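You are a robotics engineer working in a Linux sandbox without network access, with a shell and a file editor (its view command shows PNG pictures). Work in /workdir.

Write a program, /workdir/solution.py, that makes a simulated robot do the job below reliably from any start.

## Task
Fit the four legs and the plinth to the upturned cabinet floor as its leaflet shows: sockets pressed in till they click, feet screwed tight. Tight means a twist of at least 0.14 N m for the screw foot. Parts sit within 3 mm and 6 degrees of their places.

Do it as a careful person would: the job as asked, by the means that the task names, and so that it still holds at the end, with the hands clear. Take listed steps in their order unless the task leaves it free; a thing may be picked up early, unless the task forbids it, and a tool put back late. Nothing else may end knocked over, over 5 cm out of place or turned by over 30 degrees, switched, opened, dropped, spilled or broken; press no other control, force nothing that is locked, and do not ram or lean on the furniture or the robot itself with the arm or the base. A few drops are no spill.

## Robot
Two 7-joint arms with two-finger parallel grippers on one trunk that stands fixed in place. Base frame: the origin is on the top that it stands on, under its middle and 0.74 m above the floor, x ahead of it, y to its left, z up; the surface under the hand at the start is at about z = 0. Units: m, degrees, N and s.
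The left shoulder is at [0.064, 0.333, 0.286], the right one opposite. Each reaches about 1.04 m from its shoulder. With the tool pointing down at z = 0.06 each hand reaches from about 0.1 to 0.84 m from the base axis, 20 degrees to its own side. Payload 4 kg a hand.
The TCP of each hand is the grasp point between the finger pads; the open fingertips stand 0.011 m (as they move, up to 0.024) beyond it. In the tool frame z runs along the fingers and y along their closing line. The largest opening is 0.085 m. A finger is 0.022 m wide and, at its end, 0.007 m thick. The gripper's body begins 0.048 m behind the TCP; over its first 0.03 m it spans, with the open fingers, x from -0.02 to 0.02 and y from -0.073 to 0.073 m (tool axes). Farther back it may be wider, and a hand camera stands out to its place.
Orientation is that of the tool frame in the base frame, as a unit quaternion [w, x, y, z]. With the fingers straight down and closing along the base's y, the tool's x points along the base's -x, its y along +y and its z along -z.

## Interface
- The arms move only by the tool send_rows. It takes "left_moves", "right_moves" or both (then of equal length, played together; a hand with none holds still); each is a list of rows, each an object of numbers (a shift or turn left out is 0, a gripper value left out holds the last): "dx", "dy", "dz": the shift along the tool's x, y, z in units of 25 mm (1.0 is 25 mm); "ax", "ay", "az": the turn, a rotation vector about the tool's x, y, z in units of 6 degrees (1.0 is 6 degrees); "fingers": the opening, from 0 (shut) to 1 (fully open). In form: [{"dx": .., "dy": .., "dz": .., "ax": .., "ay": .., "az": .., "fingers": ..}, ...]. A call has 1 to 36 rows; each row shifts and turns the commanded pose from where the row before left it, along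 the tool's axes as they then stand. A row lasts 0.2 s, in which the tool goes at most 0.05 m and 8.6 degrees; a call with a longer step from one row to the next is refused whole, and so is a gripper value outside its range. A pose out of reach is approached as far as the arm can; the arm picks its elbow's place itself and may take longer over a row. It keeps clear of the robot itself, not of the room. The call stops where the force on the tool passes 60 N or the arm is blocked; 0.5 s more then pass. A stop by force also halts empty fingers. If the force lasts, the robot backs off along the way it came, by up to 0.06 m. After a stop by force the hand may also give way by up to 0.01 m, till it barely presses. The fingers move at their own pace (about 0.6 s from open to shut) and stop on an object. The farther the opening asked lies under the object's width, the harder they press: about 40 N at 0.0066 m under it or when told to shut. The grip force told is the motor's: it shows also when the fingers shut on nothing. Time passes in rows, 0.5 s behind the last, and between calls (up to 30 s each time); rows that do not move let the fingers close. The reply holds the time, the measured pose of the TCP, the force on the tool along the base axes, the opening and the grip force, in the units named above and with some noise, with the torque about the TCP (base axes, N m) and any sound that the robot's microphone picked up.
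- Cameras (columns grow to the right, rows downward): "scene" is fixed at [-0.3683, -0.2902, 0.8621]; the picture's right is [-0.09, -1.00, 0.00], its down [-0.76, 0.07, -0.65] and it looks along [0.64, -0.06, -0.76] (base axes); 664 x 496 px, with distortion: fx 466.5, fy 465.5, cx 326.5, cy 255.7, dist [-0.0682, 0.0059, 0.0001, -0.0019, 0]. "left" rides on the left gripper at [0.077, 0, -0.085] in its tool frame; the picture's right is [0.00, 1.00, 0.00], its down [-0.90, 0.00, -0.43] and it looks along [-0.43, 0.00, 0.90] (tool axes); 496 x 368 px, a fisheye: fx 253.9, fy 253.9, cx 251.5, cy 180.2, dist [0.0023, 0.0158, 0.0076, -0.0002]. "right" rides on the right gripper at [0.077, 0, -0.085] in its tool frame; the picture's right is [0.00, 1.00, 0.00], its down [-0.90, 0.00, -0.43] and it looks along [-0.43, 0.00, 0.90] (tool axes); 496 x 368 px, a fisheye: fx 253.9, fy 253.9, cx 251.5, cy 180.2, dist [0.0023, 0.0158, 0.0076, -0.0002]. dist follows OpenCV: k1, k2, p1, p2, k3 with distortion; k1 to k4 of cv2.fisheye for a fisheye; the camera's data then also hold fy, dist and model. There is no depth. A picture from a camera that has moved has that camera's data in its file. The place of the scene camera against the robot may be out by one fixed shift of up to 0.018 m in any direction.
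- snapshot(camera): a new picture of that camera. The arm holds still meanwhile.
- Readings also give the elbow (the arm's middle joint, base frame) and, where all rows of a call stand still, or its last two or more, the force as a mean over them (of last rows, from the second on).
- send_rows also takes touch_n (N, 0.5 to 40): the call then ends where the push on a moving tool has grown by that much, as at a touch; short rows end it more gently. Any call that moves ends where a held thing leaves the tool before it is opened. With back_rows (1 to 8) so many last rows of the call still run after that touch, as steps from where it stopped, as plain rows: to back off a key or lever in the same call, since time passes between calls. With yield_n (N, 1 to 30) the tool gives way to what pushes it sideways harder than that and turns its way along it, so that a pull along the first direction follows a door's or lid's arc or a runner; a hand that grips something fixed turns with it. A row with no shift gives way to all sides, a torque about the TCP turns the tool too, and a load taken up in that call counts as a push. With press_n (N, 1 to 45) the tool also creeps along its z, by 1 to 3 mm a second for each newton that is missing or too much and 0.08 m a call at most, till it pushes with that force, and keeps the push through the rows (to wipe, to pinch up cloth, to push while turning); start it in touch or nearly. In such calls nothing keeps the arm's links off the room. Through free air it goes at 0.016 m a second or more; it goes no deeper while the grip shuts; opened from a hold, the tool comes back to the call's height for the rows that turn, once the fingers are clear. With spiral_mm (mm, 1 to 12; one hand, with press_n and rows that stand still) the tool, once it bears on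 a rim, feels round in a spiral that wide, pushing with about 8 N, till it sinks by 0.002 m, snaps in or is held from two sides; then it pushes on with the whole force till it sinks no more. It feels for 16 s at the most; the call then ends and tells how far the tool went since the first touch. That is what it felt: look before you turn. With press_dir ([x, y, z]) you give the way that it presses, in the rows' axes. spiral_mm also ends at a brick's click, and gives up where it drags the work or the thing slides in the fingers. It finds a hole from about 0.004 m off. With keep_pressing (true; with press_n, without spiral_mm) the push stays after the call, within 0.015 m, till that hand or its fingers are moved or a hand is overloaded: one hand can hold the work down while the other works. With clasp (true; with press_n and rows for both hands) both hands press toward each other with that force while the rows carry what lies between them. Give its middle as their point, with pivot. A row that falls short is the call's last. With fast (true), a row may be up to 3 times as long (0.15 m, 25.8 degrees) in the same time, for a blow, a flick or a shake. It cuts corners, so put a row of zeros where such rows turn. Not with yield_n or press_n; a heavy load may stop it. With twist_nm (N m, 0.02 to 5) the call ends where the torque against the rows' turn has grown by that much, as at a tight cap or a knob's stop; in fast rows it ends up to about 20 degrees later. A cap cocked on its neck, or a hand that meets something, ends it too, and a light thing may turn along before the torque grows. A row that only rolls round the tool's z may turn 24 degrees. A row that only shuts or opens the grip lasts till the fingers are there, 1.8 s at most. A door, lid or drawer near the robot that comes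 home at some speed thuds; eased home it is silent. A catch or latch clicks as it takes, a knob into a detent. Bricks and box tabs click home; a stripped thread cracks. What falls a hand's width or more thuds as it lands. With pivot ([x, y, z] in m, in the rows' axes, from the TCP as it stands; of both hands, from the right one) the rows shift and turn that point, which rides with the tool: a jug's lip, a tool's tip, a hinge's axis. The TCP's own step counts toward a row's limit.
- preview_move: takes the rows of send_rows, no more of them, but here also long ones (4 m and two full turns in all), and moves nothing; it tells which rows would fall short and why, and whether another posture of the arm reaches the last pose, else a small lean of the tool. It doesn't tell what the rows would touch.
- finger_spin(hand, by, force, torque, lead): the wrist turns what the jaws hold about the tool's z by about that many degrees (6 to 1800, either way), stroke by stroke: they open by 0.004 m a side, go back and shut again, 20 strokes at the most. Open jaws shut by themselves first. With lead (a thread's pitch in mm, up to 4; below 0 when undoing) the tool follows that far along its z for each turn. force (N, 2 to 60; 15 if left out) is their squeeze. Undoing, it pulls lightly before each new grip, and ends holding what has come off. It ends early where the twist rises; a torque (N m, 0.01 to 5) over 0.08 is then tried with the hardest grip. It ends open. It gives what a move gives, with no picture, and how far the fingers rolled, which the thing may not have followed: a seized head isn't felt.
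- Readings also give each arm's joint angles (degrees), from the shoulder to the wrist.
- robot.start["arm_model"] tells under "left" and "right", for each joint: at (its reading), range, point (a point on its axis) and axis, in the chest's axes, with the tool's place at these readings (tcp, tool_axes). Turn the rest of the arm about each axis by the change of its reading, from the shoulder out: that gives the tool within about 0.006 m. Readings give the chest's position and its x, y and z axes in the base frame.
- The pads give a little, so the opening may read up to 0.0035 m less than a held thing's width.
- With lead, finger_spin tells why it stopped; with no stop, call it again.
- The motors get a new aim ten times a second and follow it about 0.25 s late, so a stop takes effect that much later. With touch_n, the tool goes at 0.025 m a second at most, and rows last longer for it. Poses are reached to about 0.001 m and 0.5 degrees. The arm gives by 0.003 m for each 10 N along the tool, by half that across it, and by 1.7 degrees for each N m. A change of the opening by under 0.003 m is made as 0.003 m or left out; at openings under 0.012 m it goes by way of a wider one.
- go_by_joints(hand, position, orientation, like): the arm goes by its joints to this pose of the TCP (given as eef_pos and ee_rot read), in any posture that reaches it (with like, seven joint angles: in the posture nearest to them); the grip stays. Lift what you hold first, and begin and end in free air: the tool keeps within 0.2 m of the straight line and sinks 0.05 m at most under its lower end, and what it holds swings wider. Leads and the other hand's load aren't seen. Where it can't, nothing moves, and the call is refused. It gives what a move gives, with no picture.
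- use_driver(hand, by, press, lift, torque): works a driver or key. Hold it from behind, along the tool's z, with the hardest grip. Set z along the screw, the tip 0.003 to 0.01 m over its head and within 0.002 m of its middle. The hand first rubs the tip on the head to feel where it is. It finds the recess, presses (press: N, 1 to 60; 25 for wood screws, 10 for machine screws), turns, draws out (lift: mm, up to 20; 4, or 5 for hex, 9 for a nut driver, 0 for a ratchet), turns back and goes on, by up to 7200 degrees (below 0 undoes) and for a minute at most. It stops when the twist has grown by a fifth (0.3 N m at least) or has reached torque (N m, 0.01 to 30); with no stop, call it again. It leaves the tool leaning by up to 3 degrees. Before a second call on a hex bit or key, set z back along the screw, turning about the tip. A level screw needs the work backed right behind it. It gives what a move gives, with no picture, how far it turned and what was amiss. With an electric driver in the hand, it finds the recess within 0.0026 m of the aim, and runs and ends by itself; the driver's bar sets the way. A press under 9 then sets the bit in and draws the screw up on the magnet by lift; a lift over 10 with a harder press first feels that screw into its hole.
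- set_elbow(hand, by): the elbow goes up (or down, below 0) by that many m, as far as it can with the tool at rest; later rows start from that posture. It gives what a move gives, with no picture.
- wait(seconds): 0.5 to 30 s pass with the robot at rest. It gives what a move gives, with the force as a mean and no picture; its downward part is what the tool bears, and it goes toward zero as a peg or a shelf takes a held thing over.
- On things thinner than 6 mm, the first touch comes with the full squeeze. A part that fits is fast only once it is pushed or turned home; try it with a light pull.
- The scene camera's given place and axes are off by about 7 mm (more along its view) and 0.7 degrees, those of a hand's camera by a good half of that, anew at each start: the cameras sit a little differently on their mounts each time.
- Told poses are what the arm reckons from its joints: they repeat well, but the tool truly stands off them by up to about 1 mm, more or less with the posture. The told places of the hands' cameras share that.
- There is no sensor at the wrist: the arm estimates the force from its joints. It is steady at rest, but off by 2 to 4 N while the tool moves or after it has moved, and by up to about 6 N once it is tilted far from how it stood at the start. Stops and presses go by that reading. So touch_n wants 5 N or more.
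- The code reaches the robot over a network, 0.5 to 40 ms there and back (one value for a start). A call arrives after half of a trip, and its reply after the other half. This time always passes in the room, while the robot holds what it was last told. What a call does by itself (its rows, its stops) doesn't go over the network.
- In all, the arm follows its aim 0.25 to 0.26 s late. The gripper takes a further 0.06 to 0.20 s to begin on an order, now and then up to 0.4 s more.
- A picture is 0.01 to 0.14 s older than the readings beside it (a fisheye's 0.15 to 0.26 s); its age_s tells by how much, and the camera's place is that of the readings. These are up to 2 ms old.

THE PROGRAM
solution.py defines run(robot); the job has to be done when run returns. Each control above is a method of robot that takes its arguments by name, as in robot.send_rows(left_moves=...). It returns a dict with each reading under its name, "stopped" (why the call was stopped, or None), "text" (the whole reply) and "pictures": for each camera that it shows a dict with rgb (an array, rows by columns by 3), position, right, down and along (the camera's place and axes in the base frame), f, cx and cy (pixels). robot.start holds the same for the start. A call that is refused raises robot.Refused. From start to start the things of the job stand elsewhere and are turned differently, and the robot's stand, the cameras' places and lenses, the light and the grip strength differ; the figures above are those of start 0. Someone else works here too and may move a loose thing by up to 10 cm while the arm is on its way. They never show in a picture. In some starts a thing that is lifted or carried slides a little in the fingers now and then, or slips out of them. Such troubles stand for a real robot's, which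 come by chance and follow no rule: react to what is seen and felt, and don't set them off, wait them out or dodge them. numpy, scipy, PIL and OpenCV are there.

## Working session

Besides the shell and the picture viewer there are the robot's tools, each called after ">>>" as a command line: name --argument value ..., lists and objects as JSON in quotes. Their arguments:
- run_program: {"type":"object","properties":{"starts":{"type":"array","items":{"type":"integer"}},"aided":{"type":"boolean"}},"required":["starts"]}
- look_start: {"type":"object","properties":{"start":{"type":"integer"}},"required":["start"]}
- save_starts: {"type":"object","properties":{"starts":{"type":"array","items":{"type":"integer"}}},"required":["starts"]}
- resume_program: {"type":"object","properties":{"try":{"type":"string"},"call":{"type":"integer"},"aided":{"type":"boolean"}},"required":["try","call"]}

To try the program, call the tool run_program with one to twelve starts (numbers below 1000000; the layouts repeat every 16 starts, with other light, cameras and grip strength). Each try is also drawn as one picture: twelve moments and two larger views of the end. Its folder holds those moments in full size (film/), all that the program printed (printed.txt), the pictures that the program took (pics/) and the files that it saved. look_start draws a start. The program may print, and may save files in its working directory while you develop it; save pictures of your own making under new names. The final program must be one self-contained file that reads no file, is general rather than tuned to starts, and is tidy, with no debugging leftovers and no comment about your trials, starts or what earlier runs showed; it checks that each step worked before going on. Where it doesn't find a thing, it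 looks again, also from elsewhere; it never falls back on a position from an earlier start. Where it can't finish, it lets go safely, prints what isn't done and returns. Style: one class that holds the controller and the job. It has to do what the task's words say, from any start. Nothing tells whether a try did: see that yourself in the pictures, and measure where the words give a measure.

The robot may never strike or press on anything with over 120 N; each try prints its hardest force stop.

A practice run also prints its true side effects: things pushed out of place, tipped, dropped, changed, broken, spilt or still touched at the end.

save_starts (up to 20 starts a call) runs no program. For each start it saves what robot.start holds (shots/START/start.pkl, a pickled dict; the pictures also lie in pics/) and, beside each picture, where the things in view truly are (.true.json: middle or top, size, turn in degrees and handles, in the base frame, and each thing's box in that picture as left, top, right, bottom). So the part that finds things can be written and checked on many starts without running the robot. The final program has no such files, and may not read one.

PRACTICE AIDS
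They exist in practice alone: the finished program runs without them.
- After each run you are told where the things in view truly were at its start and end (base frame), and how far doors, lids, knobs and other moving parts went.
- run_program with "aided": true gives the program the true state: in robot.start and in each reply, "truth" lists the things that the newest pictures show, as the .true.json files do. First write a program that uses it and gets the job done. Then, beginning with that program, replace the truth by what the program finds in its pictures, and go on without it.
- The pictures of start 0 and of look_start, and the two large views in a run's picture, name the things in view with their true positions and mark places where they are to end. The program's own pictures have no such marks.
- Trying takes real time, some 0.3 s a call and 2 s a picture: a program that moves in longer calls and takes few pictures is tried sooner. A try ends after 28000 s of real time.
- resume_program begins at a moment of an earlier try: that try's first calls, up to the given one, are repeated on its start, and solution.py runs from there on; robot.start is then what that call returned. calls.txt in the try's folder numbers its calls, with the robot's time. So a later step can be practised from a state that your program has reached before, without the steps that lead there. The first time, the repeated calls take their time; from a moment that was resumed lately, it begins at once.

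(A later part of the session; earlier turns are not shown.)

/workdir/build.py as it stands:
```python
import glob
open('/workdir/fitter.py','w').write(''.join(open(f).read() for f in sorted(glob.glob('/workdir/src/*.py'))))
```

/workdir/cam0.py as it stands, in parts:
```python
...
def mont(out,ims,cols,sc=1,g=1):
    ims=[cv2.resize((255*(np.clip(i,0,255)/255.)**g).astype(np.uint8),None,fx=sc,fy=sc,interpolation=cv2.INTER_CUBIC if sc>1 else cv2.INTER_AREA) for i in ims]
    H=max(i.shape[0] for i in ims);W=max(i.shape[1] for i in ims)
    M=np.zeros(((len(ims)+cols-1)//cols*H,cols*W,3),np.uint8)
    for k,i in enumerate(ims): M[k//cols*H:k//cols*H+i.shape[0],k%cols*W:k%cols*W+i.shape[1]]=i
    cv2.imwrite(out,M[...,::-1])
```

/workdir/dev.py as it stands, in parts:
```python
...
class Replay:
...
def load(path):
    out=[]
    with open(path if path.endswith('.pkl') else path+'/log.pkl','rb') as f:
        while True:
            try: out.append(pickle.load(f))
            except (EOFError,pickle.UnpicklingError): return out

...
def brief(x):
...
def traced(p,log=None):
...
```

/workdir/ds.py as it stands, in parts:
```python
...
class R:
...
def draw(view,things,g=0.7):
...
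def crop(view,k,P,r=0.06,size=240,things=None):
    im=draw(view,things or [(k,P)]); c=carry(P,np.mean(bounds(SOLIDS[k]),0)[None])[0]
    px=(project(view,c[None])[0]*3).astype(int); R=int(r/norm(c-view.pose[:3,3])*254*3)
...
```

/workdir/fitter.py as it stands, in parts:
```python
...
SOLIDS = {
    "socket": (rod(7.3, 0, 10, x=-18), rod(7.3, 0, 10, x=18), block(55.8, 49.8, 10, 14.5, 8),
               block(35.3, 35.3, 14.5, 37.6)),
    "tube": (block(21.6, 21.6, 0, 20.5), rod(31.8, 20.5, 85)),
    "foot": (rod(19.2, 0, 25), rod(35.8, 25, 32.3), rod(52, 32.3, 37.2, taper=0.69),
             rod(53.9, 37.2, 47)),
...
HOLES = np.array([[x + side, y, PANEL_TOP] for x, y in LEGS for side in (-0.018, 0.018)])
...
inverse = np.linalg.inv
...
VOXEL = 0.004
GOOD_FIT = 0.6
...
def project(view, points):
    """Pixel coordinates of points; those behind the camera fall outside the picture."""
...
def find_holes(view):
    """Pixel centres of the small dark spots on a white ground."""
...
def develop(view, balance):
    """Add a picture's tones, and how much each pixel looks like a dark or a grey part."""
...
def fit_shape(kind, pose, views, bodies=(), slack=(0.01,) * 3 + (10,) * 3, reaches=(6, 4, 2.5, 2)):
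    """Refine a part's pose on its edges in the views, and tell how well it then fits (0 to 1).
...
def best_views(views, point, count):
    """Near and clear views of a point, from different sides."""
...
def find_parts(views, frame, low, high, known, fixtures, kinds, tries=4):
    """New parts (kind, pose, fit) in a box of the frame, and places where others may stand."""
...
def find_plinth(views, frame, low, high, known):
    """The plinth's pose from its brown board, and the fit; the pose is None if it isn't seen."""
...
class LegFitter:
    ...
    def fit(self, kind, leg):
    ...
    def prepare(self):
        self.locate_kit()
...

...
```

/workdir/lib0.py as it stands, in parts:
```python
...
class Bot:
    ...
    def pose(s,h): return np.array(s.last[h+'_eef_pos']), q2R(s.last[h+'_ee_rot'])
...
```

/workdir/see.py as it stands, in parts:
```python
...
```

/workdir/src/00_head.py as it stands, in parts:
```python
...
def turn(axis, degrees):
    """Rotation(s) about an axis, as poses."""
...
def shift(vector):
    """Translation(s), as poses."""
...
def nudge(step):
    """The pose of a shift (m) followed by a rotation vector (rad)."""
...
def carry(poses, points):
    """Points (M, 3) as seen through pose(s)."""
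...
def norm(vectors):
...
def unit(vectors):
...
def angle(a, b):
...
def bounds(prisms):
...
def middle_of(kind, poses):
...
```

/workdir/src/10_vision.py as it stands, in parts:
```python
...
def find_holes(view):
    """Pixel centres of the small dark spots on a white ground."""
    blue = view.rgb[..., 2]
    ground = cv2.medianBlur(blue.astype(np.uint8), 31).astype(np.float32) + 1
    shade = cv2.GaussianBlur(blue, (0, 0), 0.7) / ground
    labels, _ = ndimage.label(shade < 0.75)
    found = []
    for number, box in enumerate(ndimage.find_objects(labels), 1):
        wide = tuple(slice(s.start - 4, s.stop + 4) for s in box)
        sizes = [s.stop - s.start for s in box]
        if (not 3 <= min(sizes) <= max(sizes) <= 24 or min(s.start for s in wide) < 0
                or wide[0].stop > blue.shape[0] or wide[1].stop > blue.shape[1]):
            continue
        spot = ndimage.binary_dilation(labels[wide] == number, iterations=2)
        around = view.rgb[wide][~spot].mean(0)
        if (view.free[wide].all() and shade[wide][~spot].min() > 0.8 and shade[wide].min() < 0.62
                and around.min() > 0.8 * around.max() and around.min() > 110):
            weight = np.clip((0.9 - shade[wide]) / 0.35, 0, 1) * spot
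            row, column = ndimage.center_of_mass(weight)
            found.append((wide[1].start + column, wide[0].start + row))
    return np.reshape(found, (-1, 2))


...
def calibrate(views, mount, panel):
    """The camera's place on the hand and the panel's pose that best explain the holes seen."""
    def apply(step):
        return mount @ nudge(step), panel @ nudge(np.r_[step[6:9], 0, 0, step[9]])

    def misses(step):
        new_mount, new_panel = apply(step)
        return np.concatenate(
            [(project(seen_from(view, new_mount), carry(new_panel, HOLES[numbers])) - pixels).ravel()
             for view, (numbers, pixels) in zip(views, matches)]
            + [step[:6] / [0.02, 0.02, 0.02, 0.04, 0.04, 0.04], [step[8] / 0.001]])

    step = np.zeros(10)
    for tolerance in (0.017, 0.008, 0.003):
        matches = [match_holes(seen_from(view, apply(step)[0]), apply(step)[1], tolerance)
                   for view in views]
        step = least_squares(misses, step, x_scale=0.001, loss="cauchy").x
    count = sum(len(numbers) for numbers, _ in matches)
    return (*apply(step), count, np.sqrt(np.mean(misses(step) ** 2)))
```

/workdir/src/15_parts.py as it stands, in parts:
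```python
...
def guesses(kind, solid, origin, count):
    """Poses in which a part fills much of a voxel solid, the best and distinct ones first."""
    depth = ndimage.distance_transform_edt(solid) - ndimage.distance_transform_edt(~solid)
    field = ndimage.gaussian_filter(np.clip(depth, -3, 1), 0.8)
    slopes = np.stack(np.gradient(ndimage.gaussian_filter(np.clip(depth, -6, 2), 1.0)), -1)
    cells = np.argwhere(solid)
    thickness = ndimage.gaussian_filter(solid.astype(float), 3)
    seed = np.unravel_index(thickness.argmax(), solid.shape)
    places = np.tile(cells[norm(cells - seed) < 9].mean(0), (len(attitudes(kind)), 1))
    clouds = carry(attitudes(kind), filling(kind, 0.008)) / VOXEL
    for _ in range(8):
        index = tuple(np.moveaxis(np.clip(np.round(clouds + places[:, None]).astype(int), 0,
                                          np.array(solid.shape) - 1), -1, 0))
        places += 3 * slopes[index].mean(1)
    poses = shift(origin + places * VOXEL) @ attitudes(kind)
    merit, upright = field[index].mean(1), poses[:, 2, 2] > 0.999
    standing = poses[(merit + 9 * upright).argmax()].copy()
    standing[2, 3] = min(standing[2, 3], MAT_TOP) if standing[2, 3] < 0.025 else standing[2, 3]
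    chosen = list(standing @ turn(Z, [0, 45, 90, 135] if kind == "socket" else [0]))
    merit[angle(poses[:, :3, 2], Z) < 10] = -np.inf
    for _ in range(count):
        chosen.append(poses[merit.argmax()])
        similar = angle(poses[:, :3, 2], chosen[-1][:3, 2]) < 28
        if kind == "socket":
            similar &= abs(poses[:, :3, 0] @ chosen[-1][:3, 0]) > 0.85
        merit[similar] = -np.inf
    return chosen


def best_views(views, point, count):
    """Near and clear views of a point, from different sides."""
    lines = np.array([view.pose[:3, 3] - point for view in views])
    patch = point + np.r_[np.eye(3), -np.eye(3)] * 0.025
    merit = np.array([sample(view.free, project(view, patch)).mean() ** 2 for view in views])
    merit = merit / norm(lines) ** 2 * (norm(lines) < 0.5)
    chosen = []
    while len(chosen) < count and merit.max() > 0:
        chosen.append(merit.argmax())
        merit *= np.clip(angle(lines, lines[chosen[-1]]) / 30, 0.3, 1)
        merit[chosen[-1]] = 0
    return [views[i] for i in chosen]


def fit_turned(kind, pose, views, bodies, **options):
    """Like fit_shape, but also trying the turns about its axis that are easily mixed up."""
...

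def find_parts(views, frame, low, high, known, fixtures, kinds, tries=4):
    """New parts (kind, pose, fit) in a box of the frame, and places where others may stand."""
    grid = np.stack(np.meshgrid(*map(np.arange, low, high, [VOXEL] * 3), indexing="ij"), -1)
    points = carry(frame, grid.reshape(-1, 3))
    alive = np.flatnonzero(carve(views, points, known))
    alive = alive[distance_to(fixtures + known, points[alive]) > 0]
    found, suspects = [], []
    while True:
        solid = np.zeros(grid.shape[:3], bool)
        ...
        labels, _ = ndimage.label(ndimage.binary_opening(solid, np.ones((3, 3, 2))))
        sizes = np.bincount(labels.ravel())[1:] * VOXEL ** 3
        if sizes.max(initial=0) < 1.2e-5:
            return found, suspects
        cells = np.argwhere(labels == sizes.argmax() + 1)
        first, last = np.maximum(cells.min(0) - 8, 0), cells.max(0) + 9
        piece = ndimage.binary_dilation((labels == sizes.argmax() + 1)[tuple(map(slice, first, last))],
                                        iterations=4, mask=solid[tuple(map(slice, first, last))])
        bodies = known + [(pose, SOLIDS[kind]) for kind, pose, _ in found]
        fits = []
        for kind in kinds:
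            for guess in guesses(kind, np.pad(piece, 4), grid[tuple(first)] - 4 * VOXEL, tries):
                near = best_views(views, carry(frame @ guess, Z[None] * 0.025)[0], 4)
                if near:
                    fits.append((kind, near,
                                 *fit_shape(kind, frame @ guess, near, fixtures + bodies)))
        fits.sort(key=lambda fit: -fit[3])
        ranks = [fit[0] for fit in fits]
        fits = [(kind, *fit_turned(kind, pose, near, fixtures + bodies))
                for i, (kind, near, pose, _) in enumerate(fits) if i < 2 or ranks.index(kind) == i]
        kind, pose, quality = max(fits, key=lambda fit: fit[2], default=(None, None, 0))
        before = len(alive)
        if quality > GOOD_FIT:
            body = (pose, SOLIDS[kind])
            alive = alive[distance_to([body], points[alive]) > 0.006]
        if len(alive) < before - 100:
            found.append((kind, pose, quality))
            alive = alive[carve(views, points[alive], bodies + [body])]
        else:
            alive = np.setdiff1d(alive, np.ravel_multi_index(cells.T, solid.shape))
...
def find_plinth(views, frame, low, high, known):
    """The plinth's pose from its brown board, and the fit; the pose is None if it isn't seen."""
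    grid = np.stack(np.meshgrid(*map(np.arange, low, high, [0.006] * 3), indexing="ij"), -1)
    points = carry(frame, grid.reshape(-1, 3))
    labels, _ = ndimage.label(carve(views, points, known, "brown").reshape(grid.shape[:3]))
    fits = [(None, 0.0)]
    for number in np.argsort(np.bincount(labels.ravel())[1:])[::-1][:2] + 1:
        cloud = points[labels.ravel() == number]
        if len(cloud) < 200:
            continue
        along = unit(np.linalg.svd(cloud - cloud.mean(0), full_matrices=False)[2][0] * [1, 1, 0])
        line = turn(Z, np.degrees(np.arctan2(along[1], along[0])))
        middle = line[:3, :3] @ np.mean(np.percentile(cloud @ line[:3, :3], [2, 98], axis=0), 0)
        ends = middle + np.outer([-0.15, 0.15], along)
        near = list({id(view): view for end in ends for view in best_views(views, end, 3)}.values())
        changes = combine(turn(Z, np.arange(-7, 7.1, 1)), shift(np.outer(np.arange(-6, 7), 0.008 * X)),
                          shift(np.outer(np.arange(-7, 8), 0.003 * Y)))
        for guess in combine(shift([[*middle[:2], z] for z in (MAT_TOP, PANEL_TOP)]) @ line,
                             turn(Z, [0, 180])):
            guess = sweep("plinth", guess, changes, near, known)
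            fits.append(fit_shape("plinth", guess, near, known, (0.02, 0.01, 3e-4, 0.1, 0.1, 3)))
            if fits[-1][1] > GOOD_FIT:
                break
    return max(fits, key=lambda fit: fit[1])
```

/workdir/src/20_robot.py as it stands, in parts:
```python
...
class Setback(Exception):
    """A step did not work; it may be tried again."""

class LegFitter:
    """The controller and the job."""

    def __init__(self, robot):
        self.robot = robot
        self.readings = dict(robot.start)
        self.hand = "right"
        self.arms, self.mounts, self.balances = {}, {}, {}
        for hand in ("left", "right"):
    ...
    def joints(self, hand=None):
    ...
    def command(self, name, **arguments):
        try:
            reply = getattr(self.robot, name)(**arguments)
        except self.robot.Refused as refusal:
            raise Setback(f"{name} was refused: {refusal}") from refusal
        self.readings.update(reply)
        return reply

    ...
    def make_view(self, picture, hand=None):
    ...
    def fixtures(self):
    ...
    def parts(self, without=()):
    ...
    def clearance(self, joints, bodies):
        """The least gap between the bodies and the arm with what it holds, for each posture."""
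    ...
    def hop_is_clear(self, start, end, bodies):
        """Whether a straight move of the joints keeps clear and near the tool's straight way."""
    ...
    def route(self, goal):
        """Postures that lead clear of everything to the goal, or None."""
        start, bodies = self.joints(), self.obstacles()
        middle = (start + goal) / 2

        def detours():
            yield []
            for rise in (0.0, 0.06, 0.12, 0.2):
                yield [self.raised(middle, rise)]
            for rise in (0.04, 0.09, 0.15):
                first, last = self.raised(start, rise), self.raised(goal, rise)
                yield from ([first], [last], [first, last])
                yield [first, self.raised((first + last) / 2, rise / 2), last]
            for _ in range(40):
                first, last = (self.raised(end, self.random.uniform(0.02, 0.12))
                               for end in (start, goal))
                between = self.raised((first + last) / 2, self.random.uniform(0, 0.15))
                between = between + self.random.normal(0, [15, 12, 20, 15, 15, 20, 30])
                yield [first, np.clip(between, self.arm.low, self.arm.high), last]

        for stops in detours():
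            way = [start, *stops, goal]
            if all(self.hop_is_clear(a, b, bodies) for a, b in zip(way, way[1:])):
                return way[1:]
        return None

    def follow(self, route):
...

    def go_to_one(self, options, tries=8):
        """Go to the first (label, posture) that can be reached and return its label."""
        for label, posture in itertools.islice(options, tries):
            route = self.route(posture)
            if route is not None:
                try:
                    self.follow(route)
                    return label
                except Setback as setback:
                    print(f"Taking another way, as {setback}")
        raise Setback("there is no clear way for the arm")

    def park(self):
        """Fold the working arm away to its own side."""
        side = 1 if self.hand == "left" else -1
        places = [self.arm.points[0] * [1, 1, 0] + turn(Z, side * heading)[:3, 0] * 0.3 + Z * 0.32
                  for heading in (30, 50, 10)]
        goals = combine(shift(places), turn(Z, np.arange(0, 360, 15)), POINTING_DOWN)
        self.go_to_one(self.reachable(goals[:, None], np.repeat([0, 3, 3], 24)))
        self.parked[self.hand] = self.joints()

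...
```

```bash
cd /workdir && python3 see.py 013_start6 154 159 201 206 && cp v/a.png v/b.png && python3 see.py 013_start5 302 335 && python3 - <<'E'
import cv2,numpy as np
a=cv2.imread('/workdir/v/a.png');b=cv2.imread('/workdir/v/b.png')
im=np.vstack([b,a]); print(im.shape); cv2.imwrite('/workdir/v/a.png',cv2.resize(im,None,fx=.75,fy=.75,interpolation=cv2.INTER_AREA))
E
```

```text
(1821, 1636, 3)
```

View /workdir/v/a.png

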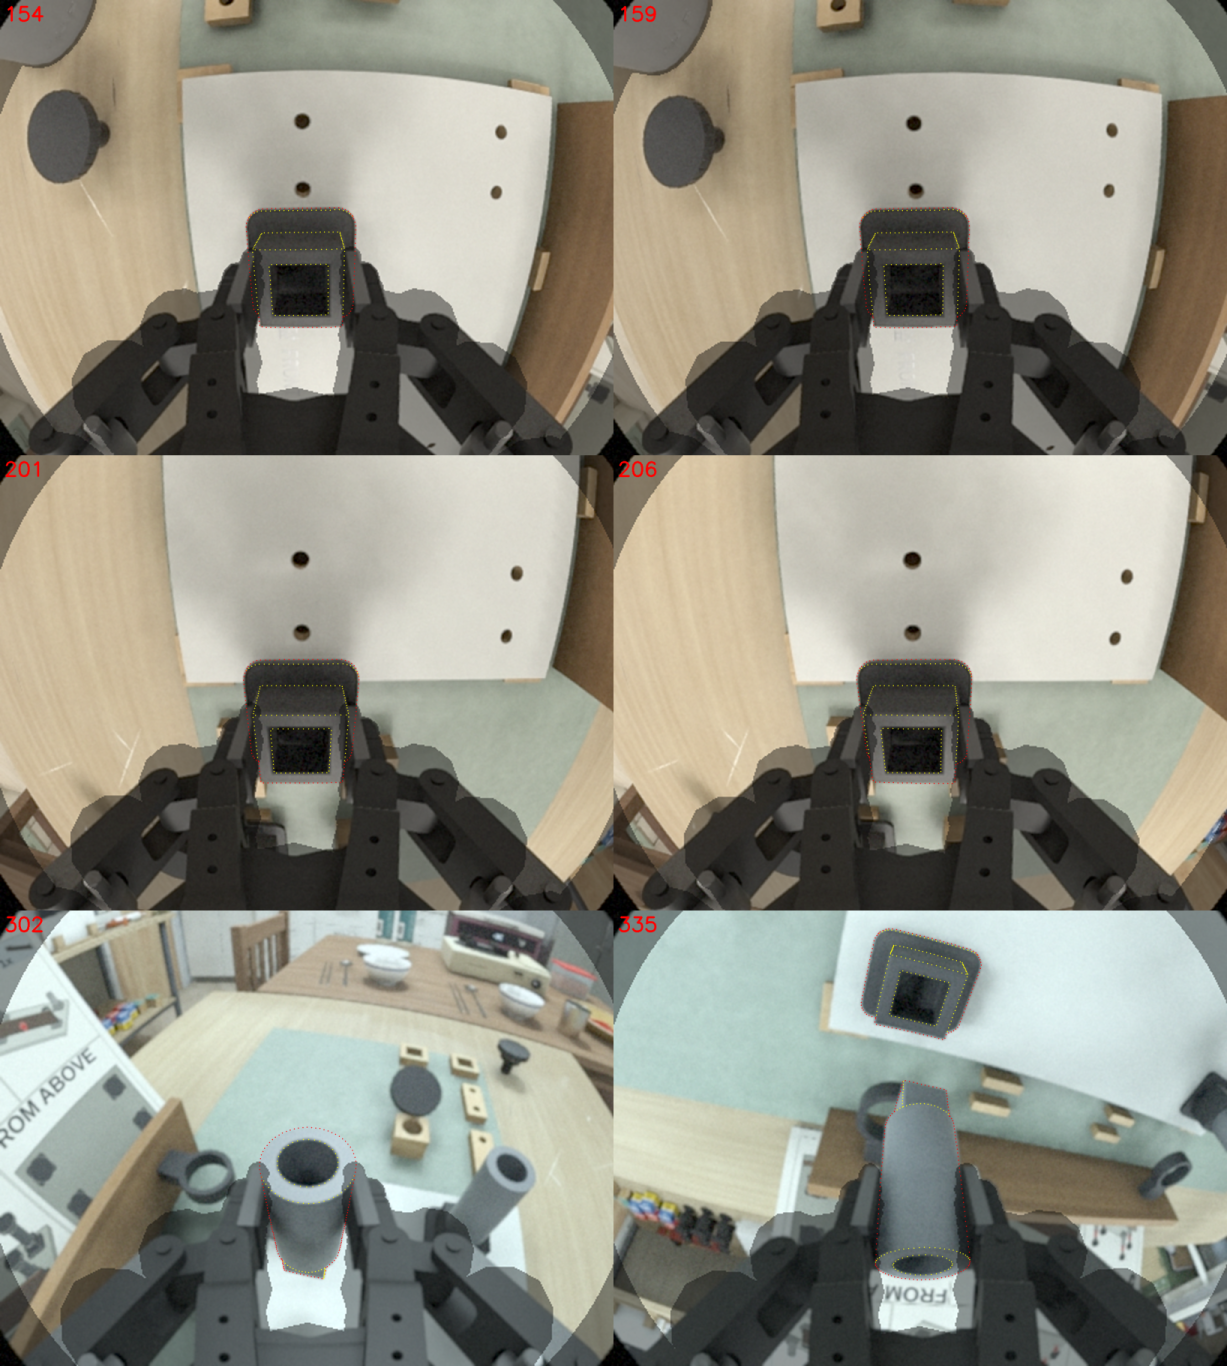

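```bash
cd /workdir && cat > rp.py <<'E'
"""at(run,n): controller state near call n, and views of snapshot calls."""
from ds import *
_c={}
def at(run,n):
    run='runs/'+run
    if run not in _c: _c.clear(); _c[run]=dev.load(run)
    calls=_c[run]
    sts=sorted(int(s.split('_')[-1][:-4]) for s in glob.glob(run+'/state_*.pkl'))
    st=pickle.load(open(run+f'/state_{max([s for s in sts if s<=n] or sts[:1])}.pkl','rb'))
    r=R(); r.start=calls[0][2]; f=LegFitter(r); vars(f).update(st); f.truth=None
    for nm,k,r in calls[:n+1]:
        if not isinstance(r,str): f.readings.update(r); f.truth=r.get('truth',f.truth)
    return f,calls
def view(run,n):
    f,calls=at(run,n); nm,k,r=calls[n]; assert nm=='snapshot',nm; f.hand=k['camera']
    v=develop(f.make_view(r['pictures'][f.hand],f.hand),f.balances[f.hand]); v.call=n
    return f,v
def views(run,a,b):
    _,calls=at(run,0)
    return [view(run,n)[1] for n in range(a,b+1) if calls[n][0]=='snapshot']
E
python3 - <<'E'
from rp import *
for n in (154,201):
    f,v=view('013_start6',n)
    leg=1 if n==154 else 0
    px=project(v,carry(f.panel,HOLES[2*leg:2*leg+2])); print(px.round(1),find_holes(v).round(1))
    for x,y in px.round().astype(int): print(v.rgb[y-9:y+10:3,x-9:x+10:3,2].astype(int)[[0,3]], v.rgb[y,x+10])
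f,calls=at('013_start0',0)
for n,(nm,k,r) in enumerate(calls):
    if isinstance(r,str):
        print(n,nm,np.round(k['position'],3),np.round(k['like']),'from',np.round(at('013_start0',n)[0].joints()),r[:230])
f,calls=at('013_start6',0)
for n,(nm,k,r) in enumerate(calls):
    if isinstance(r,str):
        print(n,nm,np.round(k['position'],3),np.round(k['like']),'from',np.round(at('013_start6',n)[0].joints()),r[:60])
E
```

```text
[[243.8  97.2]
 [244.3 152.3]] [[243.7  97.5]
 [404.4 106.4]
 [400.6 155.2]]
[[139 136 137 138 139 134 136]
 [130  32   2   2   6  56 136]] [152. 150. 136.]
[[116 114 111 121 116 117 116]
 [115  56   0   0   1  36 116]] [131. 127. 115.]
[[242.5  83.9]
 [243.5 142.8]] [[242.3  84. ]
 [417.1  95. ]
 [408.7 145.9]]
[[124 125 124 129 125 125 124]
 [138  24   0   0   2   0 125]] [147. 142. 130.]
[[111 109 108 109 108 110 106]
 [108  21  12   5   7  43 107]] [117. 115. 104.]
150 go_by_joints [ 0.06  -0.242  0.181] [ 11.  17. -34. 138.  -9.  65.   3.] from [-15.  18.  -0. 108.   7.  45. -34.] it found no way there; nothing moved
152 go_by_joints [ 0.179 -0.316  0.177] [ 20.   1. -37. 143.  21.  59.  42.] from [-15.  14.  -1. 102.   6.  55. -33.] it found no way there; nothing moved
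154 go_by_joints [ 0.138 -0.337  0.208] [ 38.   3. -13. 139.  13.  73.  -8.] from [-15.   9.  -0.  84.   5.  76. -30.] it found no way there; nothing moved
172 go_by_joints [ 0.105 -0.197  0.163] [  88.    2.   55.  144.  -20.   55. -131.] from [ 132.    3.   12.  131.    4.   55. -160.] it found no way there; nothing moved
174 go_by_joints [ 0.053 -0.305  0.246] [  93.   14.   18.  134.   -3.   87. -111.] from [ 132.   -4.   10.  122.    4.   70. -161.] it found no way there; nothing moved
176 go_by_joints [-0.073 -0.216  0.373] [ 78. -16. -10. 114. -26.  99. -42.] from [ 131.   -6.    9.  117.    5.   78. -160.] it found no way there; nothing moved
293 go_by_joints [-0.022  0.123  0.18 ] [139.  44.  30.  85.  17.  73. -80.] from [109.  22.  15.  73.   8. 104. -76.] it found no way there; nothing moved
294 go_by_joints [-0.025  0.124  0.178] [139.  44.  30.  85.  16.  73. -61.] from [109.  22.  15.  73.   8. 104. -76.] it found no way there; nothing moved
295 go_by_joints [-0.019  0.121  0.182] [ 139.   43.   30.   86.   17.   73. -100.] from [109.  22.  15.  73.   8. 104. -76.] it found no way there; nothing moved
296 go_by_joints [-0.017  0.118  0.184] [ 139.   43.   30.   87.   17.   73. -121.] from [109.  22.  15.  73.   8. 104. -76.] it found no way there; nothing moved
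297 go_by_joints [-0.016  0.115  0.185] [ 139.   42.   30.   87.   17.   72. -141.] from [109.  22.  15.  73.   8. 104. -76.] it found no way there; nothing moved
```

```bash
cd /workdir && head -14 runs/013_start0/trace.txt | cut -c1-200; cat > fp.py <<'E'
"""fp.py RUN A B x y [half]: find parts near a point with the views A..B; draws crops."""
from rp import *
import sys,time
from cam0 import mont
run,a,b,x,y=sys.argv[1],int(sys.argv[2]),int(sys.argv[3]),float(sys.argv[4]),float(sys.argv[5])
half=float(sys.argv[6]) if len(sys.argv)>6 else .09
V=views(run,a,b); f,_=at(run,b); pt=np.array([x,y,.03])
f.things=[t for t in f.things if norm(t.pose[:2,3]-pt[:2])>.04]
m=carry(inverse(f.kit),pt[None])[0]
log=[]; fs=fitter.fit_shape
def _f(k,*a,**kw):
    r=fs(k,*a,**kw); log.append((k,*r)); return r
fitter.fit_shape=_f
found,sus=find_parts(V,f.kit,np.r_[m[:2]-half,.002],np.r_[m[:2]+half,.115],f.parts(),f.fixtures(),sys.argv[7].split(',') if len(sys.argv)>7 else ['socket'],14)
print([(k,dev.brief(P),round(q,2)) for k,P,q in found],sus)
log.sort(key=lambda l:-l[2])
for k,P,q in log[:4]: print(k,dev.brief(P),round(q,2))
print([(t['name'],t['centre'],t['tilt'],t['yaw']) for t in f.truth or [] if t['name'] in KN and norm((t['centre']-pt)[:2])<.1])
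k,P,q=log[0] if log else ('socket',shift(pt),0)
mont('v/a.png',[crop(v,k,P,.07,300) for v in best_views(V,pt,4)],4,1)
E
python3 fp.py 013_start6 105 118 0.093 -0.198; cp v/a.png v/b.png;  python3 fp.py 013_start0 42 92 0.614 -0.757; python3 -c "
import cv2,numpy as np
cv2.imwrite('/workdir/v/a.png',np.vstack([cv2.imread('/workdir/v/b.png'),cv2.imread('/workdir/v/a.png')]))"
```

```text
    0 #0    prepare 
    2 #2     locate_kit ->  
    5 #3     park ->  
   29 #21    calibrate_camera -> [view,view,view,view..] 
   35 #23    park ->  
   61 #41    calibrate_camera -> [view,view,view,view..] 
   61 #41    survey 
  122 #89     take_stock -> [[0.6134, -0.753, 0.03]] missing ['socket']
  162 #103    take_stock -> [[0.6131, -0.7556, 0.03]] missing ['socket']
  162 #103  fit socket 1 
  162 #103   fetch socket 1 
  162 #103    pick 
  167 #105     grasp socket<[455.1, -643.8, -0.9] tilt0.5 yaw110.2> grip(lean 10 h43 o53) right
  168 #107      confirm ->  q[0.89] err[ 0.1  0.5 -1.2] tilt 0.6/0 yaw 0.1
[('socket', '<[100.1, -192.9, 6.5] tilt26.4 yaw96.2>', np.float64(0.77))] []
socket <[100.1, -192.9, 6.5] tilt26.4 yaw96.2> 0.77
socket <[99.9, -193.0, 6.3] tilt26.0 yaw0.1> 0.46
socket <[99.4, -192.0, 6.6] tilt26.0 yaw-0.3> 0.42
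socket <[97.7, -195.4, 7.0] tilt12.4 yaw92.7> 0.35
[('leg socket', [0.093, -0.198, 0.023], 26, 96.0)]
[('socket', '<[614.1, -756.6, -0.7] tilt0.6 yaw19.3>', np.float64(0.8))] []
socket <[614.1, -756.6, -0.7] tilt0.6 yaw19.3> 0.8
socket <[614.1, -756.6, -0.4] tilt0.1 yaw19.3> 0.79
socket <[614.1, -755.9, -0.5] tilt1.4 yaw109.2> 0.5
socket <[613.8, -758.1, -1.9] tilt9.4 yaw-160.3> 0.45
[('leg tube', [0.649, -0.699, 0.052], 0, -45.0), ('leg tube', [0.549, -0.72, 0.043], 0, 134.0), ('leg socket', [0.614, -0.757, 0.019], 0, -161.0)]
```

View /workdir/v/a.png

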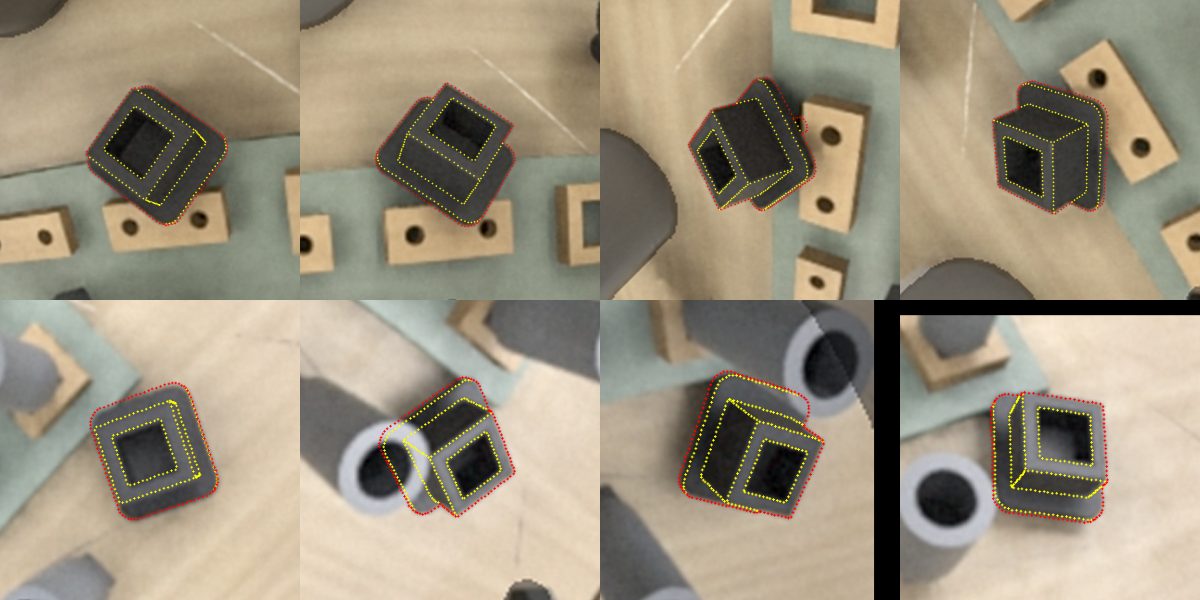

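```bash
cd /workdir && cat > rep.py <<'E'
import dev,fitter,sys,io
from dev import *
p=Replay('runs/'+sys.argv[1]); 
import os; os.chdir('/tmp')
T=traced(p,sys.stdout); f=T(p)
fp=fitter.find_parts
def _fp(*a):
    log=[]; fs=fitter.fit_shape
    def _f(k,*a,**kw):
        r=fs(k,*a,**kw); log.append((k,*r)); return r
    fitter.fit_shape=_f
    r=fp(*a); fitter.fit_shape=fs
    print('found',[(k,brief(P),round(float(q),2)) for k,P,q in r[0]],r[1], len(a[0]),a[2],a[3],a[6:])
    if len(log)<60: print([(brief(P),round(float(q),2)) for k,P,q in sorted(log,key=lambda l:-l[2])[:3]])
    return r
fitter.find_parts=_fp
f.prepare()
E
python3 rep.py 013_start0 2>&1 | cut -c1-1200
```

```text
    0 #0    prepare 
    2 #2     locate_kit ->  
    5 #3     park ->  
   29 #21    calibrate_camera -> [view,view,view,view..] 
   35 #23    park ->  
   61 #41    calibrate_camera -> [view,view,view,view..] 
   61 #41    survey 
found [('socket', '<[107.6, -115.1, 12.4] tilt4.1 yaw95.7>', 0.73), ('socket', '<[-28.3, -145.4, 0.3] tilt1.1 yaw53.2>', 0.78), ('socket', '<[455.1, -643.8, -0.9] tilt0.5 yaw110.2>', 0.84), ('foot', '<[298.1, -64.1, 8.5] tilt0.9 yaw-44.6>', 0.81), ('foot', '<[139.7, -268.5, -0.1] tilt1.7 yaw-42.4>', 0.85), ('tube', '<[208.1, -191.2, 9.0] tilt0.5 yaw-52.9>', 0.72), ('tube', '<[85.3, 47.2, -0.4] tilt0.6 yaw-19.9>', 0.86), ('tube', '<[549.3, -720.1, -0.3] tilt0.4 yaw-48.0>', 0.81), ('tube', '<[649.0, -698.4, 8.5] tilt0.3 yaw18.5>', 0.77), ('foot', '<[664.7, -608.2, 13.7] tilt44.3 yaw-50.3>', 0.65), ('foot', '<[587.1, -524.2, 10.5] tilt0.8 yaw-40.5>', 0.85)] [array([ 0.61340599, -0.75297948,  0.03      ])] 21 [-0.66  -0.4    0.002] [0.66  0.24  0.115] (['socket', 'tube', 'foot'], 4)
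  122 #89     take_stock -> [[0.6134, -0.753, 0.03]] missing ['socket']
found [] [array([ 0.6131033 , -0.75556817,  0.03      ])] 4 [ 0.33494822 -0.24049543  0.002     ] [ 0.51494822 -0.06049543  0.115     ] (['socket'], 14)
[('<[619.1, -773.0, 9.4] tilt63.6 yaw-160.7>', 0.27), ('<[619.1, -773.0, 7.5] tilt60.5 yaw-160.7>', 0.25), ('<[605.7, -735.1, 13.9] tilt63.1 yaw19.2>', 0.25)]
  162 #103    take_stock -> [[0.6131, -0.7556, 0.03]] missing ['socket']
```

```bash
cd /workdir && python3 fp.py 013_start0 90 103 0.614 -0.757; python3 - <<'E'
from rp import *
V=views('013_start0',90,103); pt=np.array([.614,-.757,.03])
for v in V: d=v.pose[:3,3]-pt; print(v.call,d.round(3),round(float(angle(d,Z))))
f,_=at('013_start0',103)
P=shift([.6141,-.7566,0])@turn(Z,19.3)
print(fit_shape('socket',P,V,f.fixtures()+f.parts())[1])
g=fitter.guesses
def G(*a):
    r=g(*a); print([dev.brief(f.kit@p) for p in r[:5]], a[1].sum()); return r
fitter.guesses=G
m=carry(inverse(f.kit),pt[None])[0]
find_parts(V,f.kit,np.r_[m[:2]-.09,.002],np.r_[m[:2]+.09,.115],f.parts(),f.fixtures(),['socket'],14)
E
```

```text
[] [array([ 0.61303543, -0.75521692,  0.03      ])]
socket <[609.2, -744.8, -2.1] tilt38.6 yaw19.1> 0.29
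socket <[609.0, -744.3, -0.0] tilt39.2 yaw18.9> 0.28
socket <[619.1, -773.0, 9.4] tilt63.7 yaw-160.6> 0.28
socket <[619.0, -773.1, 8.5] tilt62.0 yaw-160.9> 0.26
[('leg tube', [0.649, -0.699, 0.052], 0, -45.0), ('leg tube', [0.549, -0.72, 0.043], 0, 134.0), ('leg socket', [0.614, -0.757, 0.019], 0, -161.0)]
93 [0.013 0.059 0.213] 16
96 [ 0.    -0.087  0.2  ] 23
99 [-0.133 -0.023  0.173] 38
103 [-0.072  0.133  0.163] 43
0.7681974093823989
['<[612.8, -755.8, -3.1] tilt0.0 yaw45.3>', '<[612.8, -755.8, -3.1] tilt0.0 yaw90.3>', '<[612.8, -755.8, -3.1] tilt0.0 yaw135.3>', '<[612.8, -755.8, -3.1] tilt0.0 yaw-179.7>', '<[621.0, -773.7, 9.5] tilt60.0 yaw-154.7>'] 1604
```

View /workdir/v/a.png

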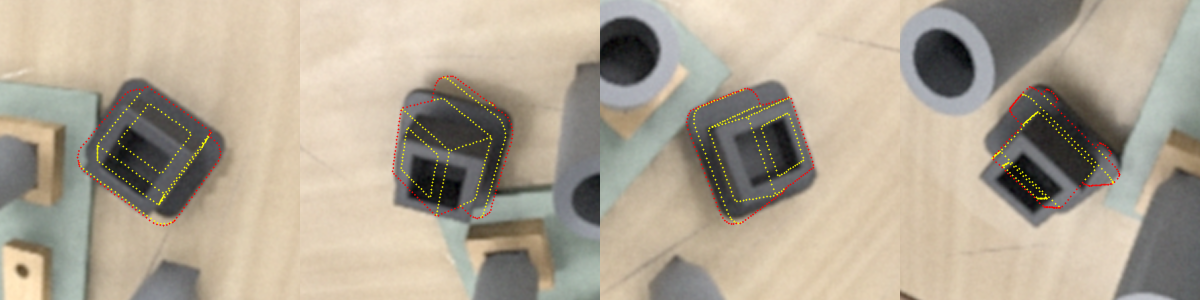

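```bash
cd /workdir && python3 - <<'E'
import re
s=open('src/15_parts.py').read()
old=s[s.index("        bodies = known + [(pose, SOLIDS[kind]) for kind, pose, _ in found]\n        fits = []"):s.index("        before = len(alive)")]
new='''        bodies = known + [(pose, SOLIDS[kind]) for kind, pose, _ in found]
        starts = [(kind, frame @ guess) for kind in kinds for guess in
                  guesses(kind, np.pad(piece, 4), grid[tuple(first)] - 4 * VOXEL, tries)]
        kind, pose, quality = identify(starts, views, fixtures + bodies, rounds=tries // 4)
'''
s=s.replace(old,new)
s=s.replace('''def find_parts(views''','''def identify(starts, views, bodies, rounds):
    """The best fit (kind, pose, fit) from rough guesses; a poor one is shaken and fitted anew."""
    random, best = np.random.default_rng(0), (None, None, 0.0)
    for _ in range(rounds):
        fits = []
        for kind, guess in starts:
            near = best_views(views, middle_of(kind, guess), 4)
            if near:
                fits.append((kind, near, *fit_shape(kind, guess, near, bodies,
                                                    reaches=(9, 6, 4, 2.5, 2))))
        fits.sort(key=lambda fit: -fit[3])
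        ranks = [fit[0] for fit in fits]
        best = max([best] + [(kind, *fit_turned(kind, pose, near, bodies))
                             for i, (kind, near, pose, _) in enumerate(fits)
                             if i < 2 or ranks.index(kind) == i], key=lambda fit: fit[2])
        if best[2] > GOOD_FIT + 0.1:
            break
        starts = [(kind, shaken(kind, pose, random)) for kind, _, pose, _ in fits[:5] * 4]
    return best


def shaken(kind, pose, random):
    middle = shift(np.mean(bounds(SOLIDS[kind]), 0))
    return pose @ middle @ nudge(random.normal(0, [0.002] * 3 + [0.25] * 3)) @ inverse(middle)


def find_parts(views''')
s=s.replace('''turn(Z, [0, 45, 90, 135] if kind == "socket" else [0]))''','''turn(Z, np.arange(0, 180, 22.5) if kind == "socket" else [0]))''')
s=s.replace('''    """Near and clear views of a point, from different sides."""
''','''    """Near and clear views of a point, from different sides."""
    if not views:
        return []
''')
open('src/15_parts.py','w').write(s)
E
python3 build.py; cat > t13.py <<'E'
from rp import *
import time,sys
cases=[('013_start6',105,118,.093,-.198,'socket'),('013_start0',90,103,.614,-.757,'socket'),('013_start8',138,151,.70,-.80,'socket'),('013_start8',270,282,.4,-.58,'foot'),('013_start8',332,344,.43,-.72,'tube')]
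rng=np.random.default_rng(1)
for run,a,b,x,y,kind in cases:
    V=views(run,a,b); f,_=at(run,b); out=[]; t0=time.time()
    if run=='013_start8': f.things=[t for t in f.things if t.leg is not None]
    for i in range(6):
        pt=np.array([x,y,.03]); f.things=[t for t in f.things if norm(t.pose[:2,3]-pt[:2])>.04]
        m=carry(inverse(f.kit),pt[None])[0]+rng.normal(0,.004,3)
        found,sus=find_parts(V,f.kit,np.r_[m[:2]-.08,.002],np.r_[m[:2]+.08,.115],f.parts(),f.fixtures(),['socket','tube','foot'] if i%2 else [kind],int(sys.argv[1]))
        out.append([f'{k[0]}{q:.2f}/{angle(P[:3,2],Z):.0f}' for k,P,q in found])
    print(run,kind,out,'%.1fs'%((time.time()-t0)/6),[(t['name'],t['centre'],t['tilt']) for t in f.truth if t['name'] in KN and norm((t['centre']-pt)[:2])<.08])
E
OMP_NUM_THREADS=1 python3 t13.py 16
```

```text
013_start6 socket [['s0.77/26'], ['s0.77/26'], ['s0.77/26'], ['s0.77/26'], ['s0.77/26'], ['s0.77/26']] 2.9s [('leg socket', [0.093, -0.198, 0.023], 26)]
013_start0 socket [['s0.77/1'], ['s0.77/1'], ['s0.77/1'], ['s0.77/1'], ['s0.77/1'], ['s0.77/1']] 3.0s [('leg tube', [0.649, -0.699, 0.052], 0), ('leg tube', [0.549, -0.72, 0.043], 0), ('leg socket', [0.614, -0.757, 0.019], 0)]
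013_start8 socket [['s0.75/106'], ['s0.74/106'], ['s0.75/106'], ['s0.75/106'], ['s0.75/106'], ['s0.75/106']] 2.6s [('leg socket', [0.722, -0.8, 0.023], 107)]
013_start8 foot [['f0.82/1'], ['f0.82/1'], ['f0.82/1'], ['f0.82/1'], ['f0.82/1'], ['f0.82/1']] 2.6s []
013_start8 tube [['t0.80/90'], ['t0.80/90'], ['t0.80/90'], ['t0.80/90'], ['t0.80/90'], ['t0.80/90']] 2.7s []
```

```bash
cd /workdir && cat > t14.py <<'E'
from rp import *
import sys
from cam0 import mont
ims=[]
for run in sys.argv[1:]:
    f,calls=at(run,0); V=[v for v in views(run,22,92) if v.hand=='right']; f,_=at(run,92)
    f.things=[]
    log=[]; fs=fitter.fit_shape
    def _f(k,*a,**kw):
        r=fs(k,*a,**kw); log.append((k,*r,a[1])); return r
    fitter.fit_shape=_f
    P,q=find_plinth(V,f.kit,np.array([-.86,-.6,.012]),np.array([.86,.24,.115]),f.fixtures())
    fitter.fit_shape=fs
    print(run,len(V),q,[(dev.brief(inverse(f.kit)@P),round(q,2)) for k,P,q,_ in log])
    v=V[0]; pt=carry(f.kit,np.array([[0,.137,.05]]))[0]; v=best_views(V,pt,1)[0]
    ims+=[draw(v,[('plinth',P)] if P is not None else []),cv2.resize(np.dstack([v.brown*255,v.parts*255,v.parts*0]).astype(np.uint8),None,fx=3,fy=3)]
mont('v/a.png',ims,2,.4)
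E
python3 t14.py 013_start6 013_start8
```

```text
013_start6 21 0.15934842986568187 [('<[572.9, -273.1, 8.9] tilt0.0 yaw144.2>', np.float64(0.05)), ('<[641.5, -296.7, 8.9] tilt0.0 yaw-46.6>', np.float64(0.07)), ('<[624.7, -268.6, 26.9] tilt0.0 yaw143.3>', np.float64(0.02)), ('<[634.9, -283.5, 26.9] tilt0.0 yaw-45.1>', np.float64(0.07)), ('<[684.6, -77.6, 8.9] tilt0.0 yaw116.8>', np.float64(0.14)), ('<[694.9, -101.6, 8.9] tilt0.0 yaw-54.5>', np.float64(0.13)), ('<[664.0, -95.3, 26.9] tilt0.0 yaw119.3>', np.float64(0.13)), ('<[696.6, -132.8, 26.9] tilt0.0 yaw-53.7>', np.float64(0.16))]
013_start8 21 0.7763034292815599 [('<[-0.1, 137.1, 9.2] tilt0.1 yaw0.0>', np.float64(0.78)), ('<[-644.4, -251.9, 8.9] tilt0.0 yaw-23.5>', np.float64(0.05)), ('<[-655.8, -237.1, 8.9] tilt0.0 yaw158.1>', np.float64(0.06)), ('<[-691.3, -222.2, 26.9] tilt0.0 yaw-17.6>', np.float64(0.06)), ('<[-680.1, -195.5, 26.9] tilt0.0 yaw149.5>', np.float64(0.12))]
```

View /workdir/v/a.png

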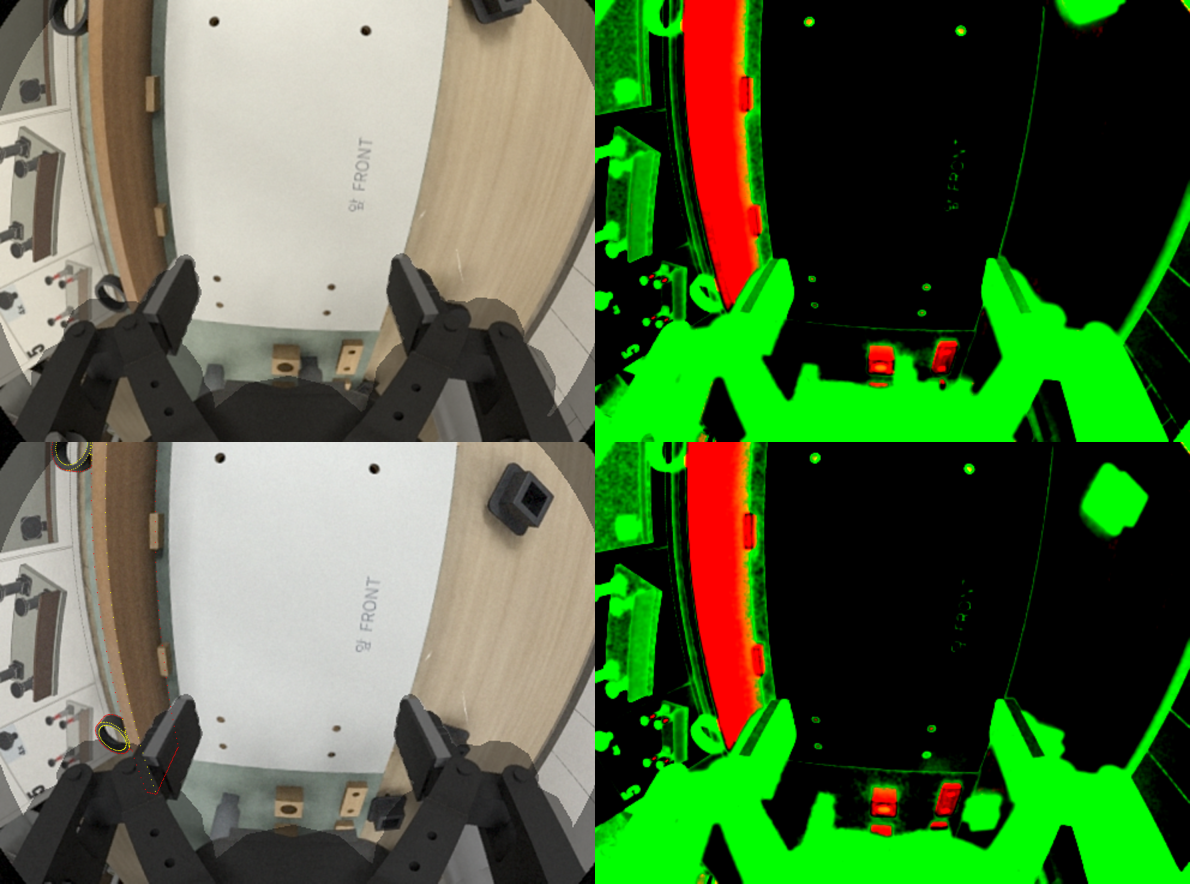

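```bash
cd /workdir && python3 - <<'E'
def sub(path,old,new,count=1):
    s=open(path).read(); assert old in s,(path,old); open(path,'w').write(s.replace(old,new,count))
# holes in shadow
sub('src/10_vision.py','''    found = []
    for number, box''','''    found, white = [], np.percentile(blue, 95)
    for number, box''')
sub('src/10_vision.py','around.min() > 110):','around.min() > 0.45 * white):')
sub('src/10_vision.py','''misses(step) ** 2)))




''','''misses(step) ** 2)))


''') if '''misses(step) ** 2)))




''' in open('src/10_vision.py').read() else None
# plinth clusters
s=open('src/15_parts.py').read()
old=s[s.index("    fits = [(None, 0.0)]\n    for number in np.argsort"):s.index("        line = turn(Z, np.degrees(np.arctan2(along[1]")]
new='''    clouds = [points[labels.ravel() == number]
              for number in np.flatnonzero(np.bincount(labels.ravel())[1:] > 200) + 1]
    clouds.sort(key=lambda cloud: norm(np.sqrt(np.linalg.eigvalsh(np.cov(cloud.T)))
                                       - [0.005, 0.02, 0.1]))
    fits = [(None, 0.0)]
    for cloud in clouds[:3]:
        along = unit(np.linalg.svd(cloud - cloud.mean(0), full_matrices=False)[2][0] * [1, 1, 0])
'''
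s=s.replace(old,new).replace('''            if fits[-1][1] > GOOD_FIT:
                break
    return max(fits''','''            if fits[-1][1] > GOOD_FIT:
                return fits[-1]
    return max(fits''')
open('src/15_parts.py','w').write(s)
# routes
sub('src/20_robot.py','''            way = [start, *stops, goal]
            if all(self.hop_is_clear(a, b, bodies) for a, b in zip(way, way[1:])):
                return way[1:]''','''            way = np.array([start, *stops, goal])
            ends, between = np.split(self.clearance(np.roll(way, 1, 0), bodies), [2])
            if ((between >= min(0.018, ends.min())).all() and (between > 0.005).all()
                    and all(self.hop_is_clear(a, b, bodies) for a, b in zip(way, way[1:]))):
                return way[1:]''')
s=open('src/20_robot.py').read()
old=s[s.index("    def go_to_one("):s.index("    def park(")]
new='''    def go_to_one(self, options, tries=8):
        """Go to the first (label, posture) that can be reached and return its label."""
        barred = []
        for label, posture in itertools.islice(options, 400):
            if any(abs(posture - other)[:6].max() < 12 and abs(posture - other)[6] < 70
                   for other in barred):
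                continue
            route = self.route(posture)
            if route is not None:
                try:
                    self.follow(route)
                    return label
                except Refusal as refusal:
                    print(f"Taking another way, as {refusal}")
            barred.append(posture)
            if len(barred) == tries:
                break
        raise Setback("there is no clear way for the arm")

'''
s=s.replace(old,new)
s=s.replace('''class LegFitter:''','''class Refusal(Setback):
    """The robot did not accept a call; nothing has moved."""


class LegFitter:''').replace('raise Setback(f"{name} was refused','raise Refusal(f"{name} was refused')
open('src/20_robot.py','w').write(s)
E
python3 build.py; python3 t14.py 013_start6 013_start8 013_start5 013_start0; grep -n "finger_spin" -A3 runs/005_start0/printed.txt | cut -c1-300 | head -20; grep -n finger_spin runs/005_start0/calls.txt | head
```

```text
013_start6 21 0.731235796432991 [('<[0.1, 137.2, 9.2] tilt0.1 yaw0.0>', np.float64(0.73))]
013_start8 21 0.7763034292815599 [('<[-0.1, 137.1, 9.2] tilt0.1 yaw0.0>', np.float64(0.78))]
013_start5 20 0.12553303840681554 [('<[573.9, -175.0, 8.8] tilt0.0 yaw-32.0>', np.float64(0.1)), ('<[586.3, -182.8, 8.8] tilt0.0 yaw155.8>', np.float64(0.08)), ('<[585.0, -197.9, 26.8] tilt0.0 yaw-25.5>', np.float64(0.07)), ('<[580.7, -190.2, 26.9] tilt0.0 yaw143.0>', np.float64(0.11)), ('<[-630.8, -251.8, 8.8] tilt0.0 yaw45.2>', np.float64(0.12)), ('<[-636.0, -247.2, 8.8] tilt0.0 yaw-138.3>', np.float64(0.03)), ('<[-635.6, -253.2, 26.8] tilt0.0 yaw43.1>', np.float64(0.13)), ('<[-587.1, -203.9, 26.8] tilt0.0 yaw-141.2>', np.float64(0.06)), ('<[-649.4, -125.9, 8.8] tilt0.0 yaw28.1>', np.float64(0.06)), ('<[-639.9, -127.2, 8.8] tilt0.0 yaw-155.4>',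 np.float64(0.07)), ('<[-646.2, -118.6, 26.8] tilt0.0 yaw22.0>', np.float64(0.09)), ('<[-641.7, -127.8, 26.8] tilt0.0 yaw-154.2>', np.float64(0.12))]
013_start0 21 0.6386811013314329 [('<[0.1, 137.4, 9.1] tilt0.1 yaw0.0>', np.float64(0.64))]
66:66 134.3 s finger_spin
68:68 166.0 s finger_spin
70:70 197.7 s finger_spin
72:72 237.2 s finger_spin
```

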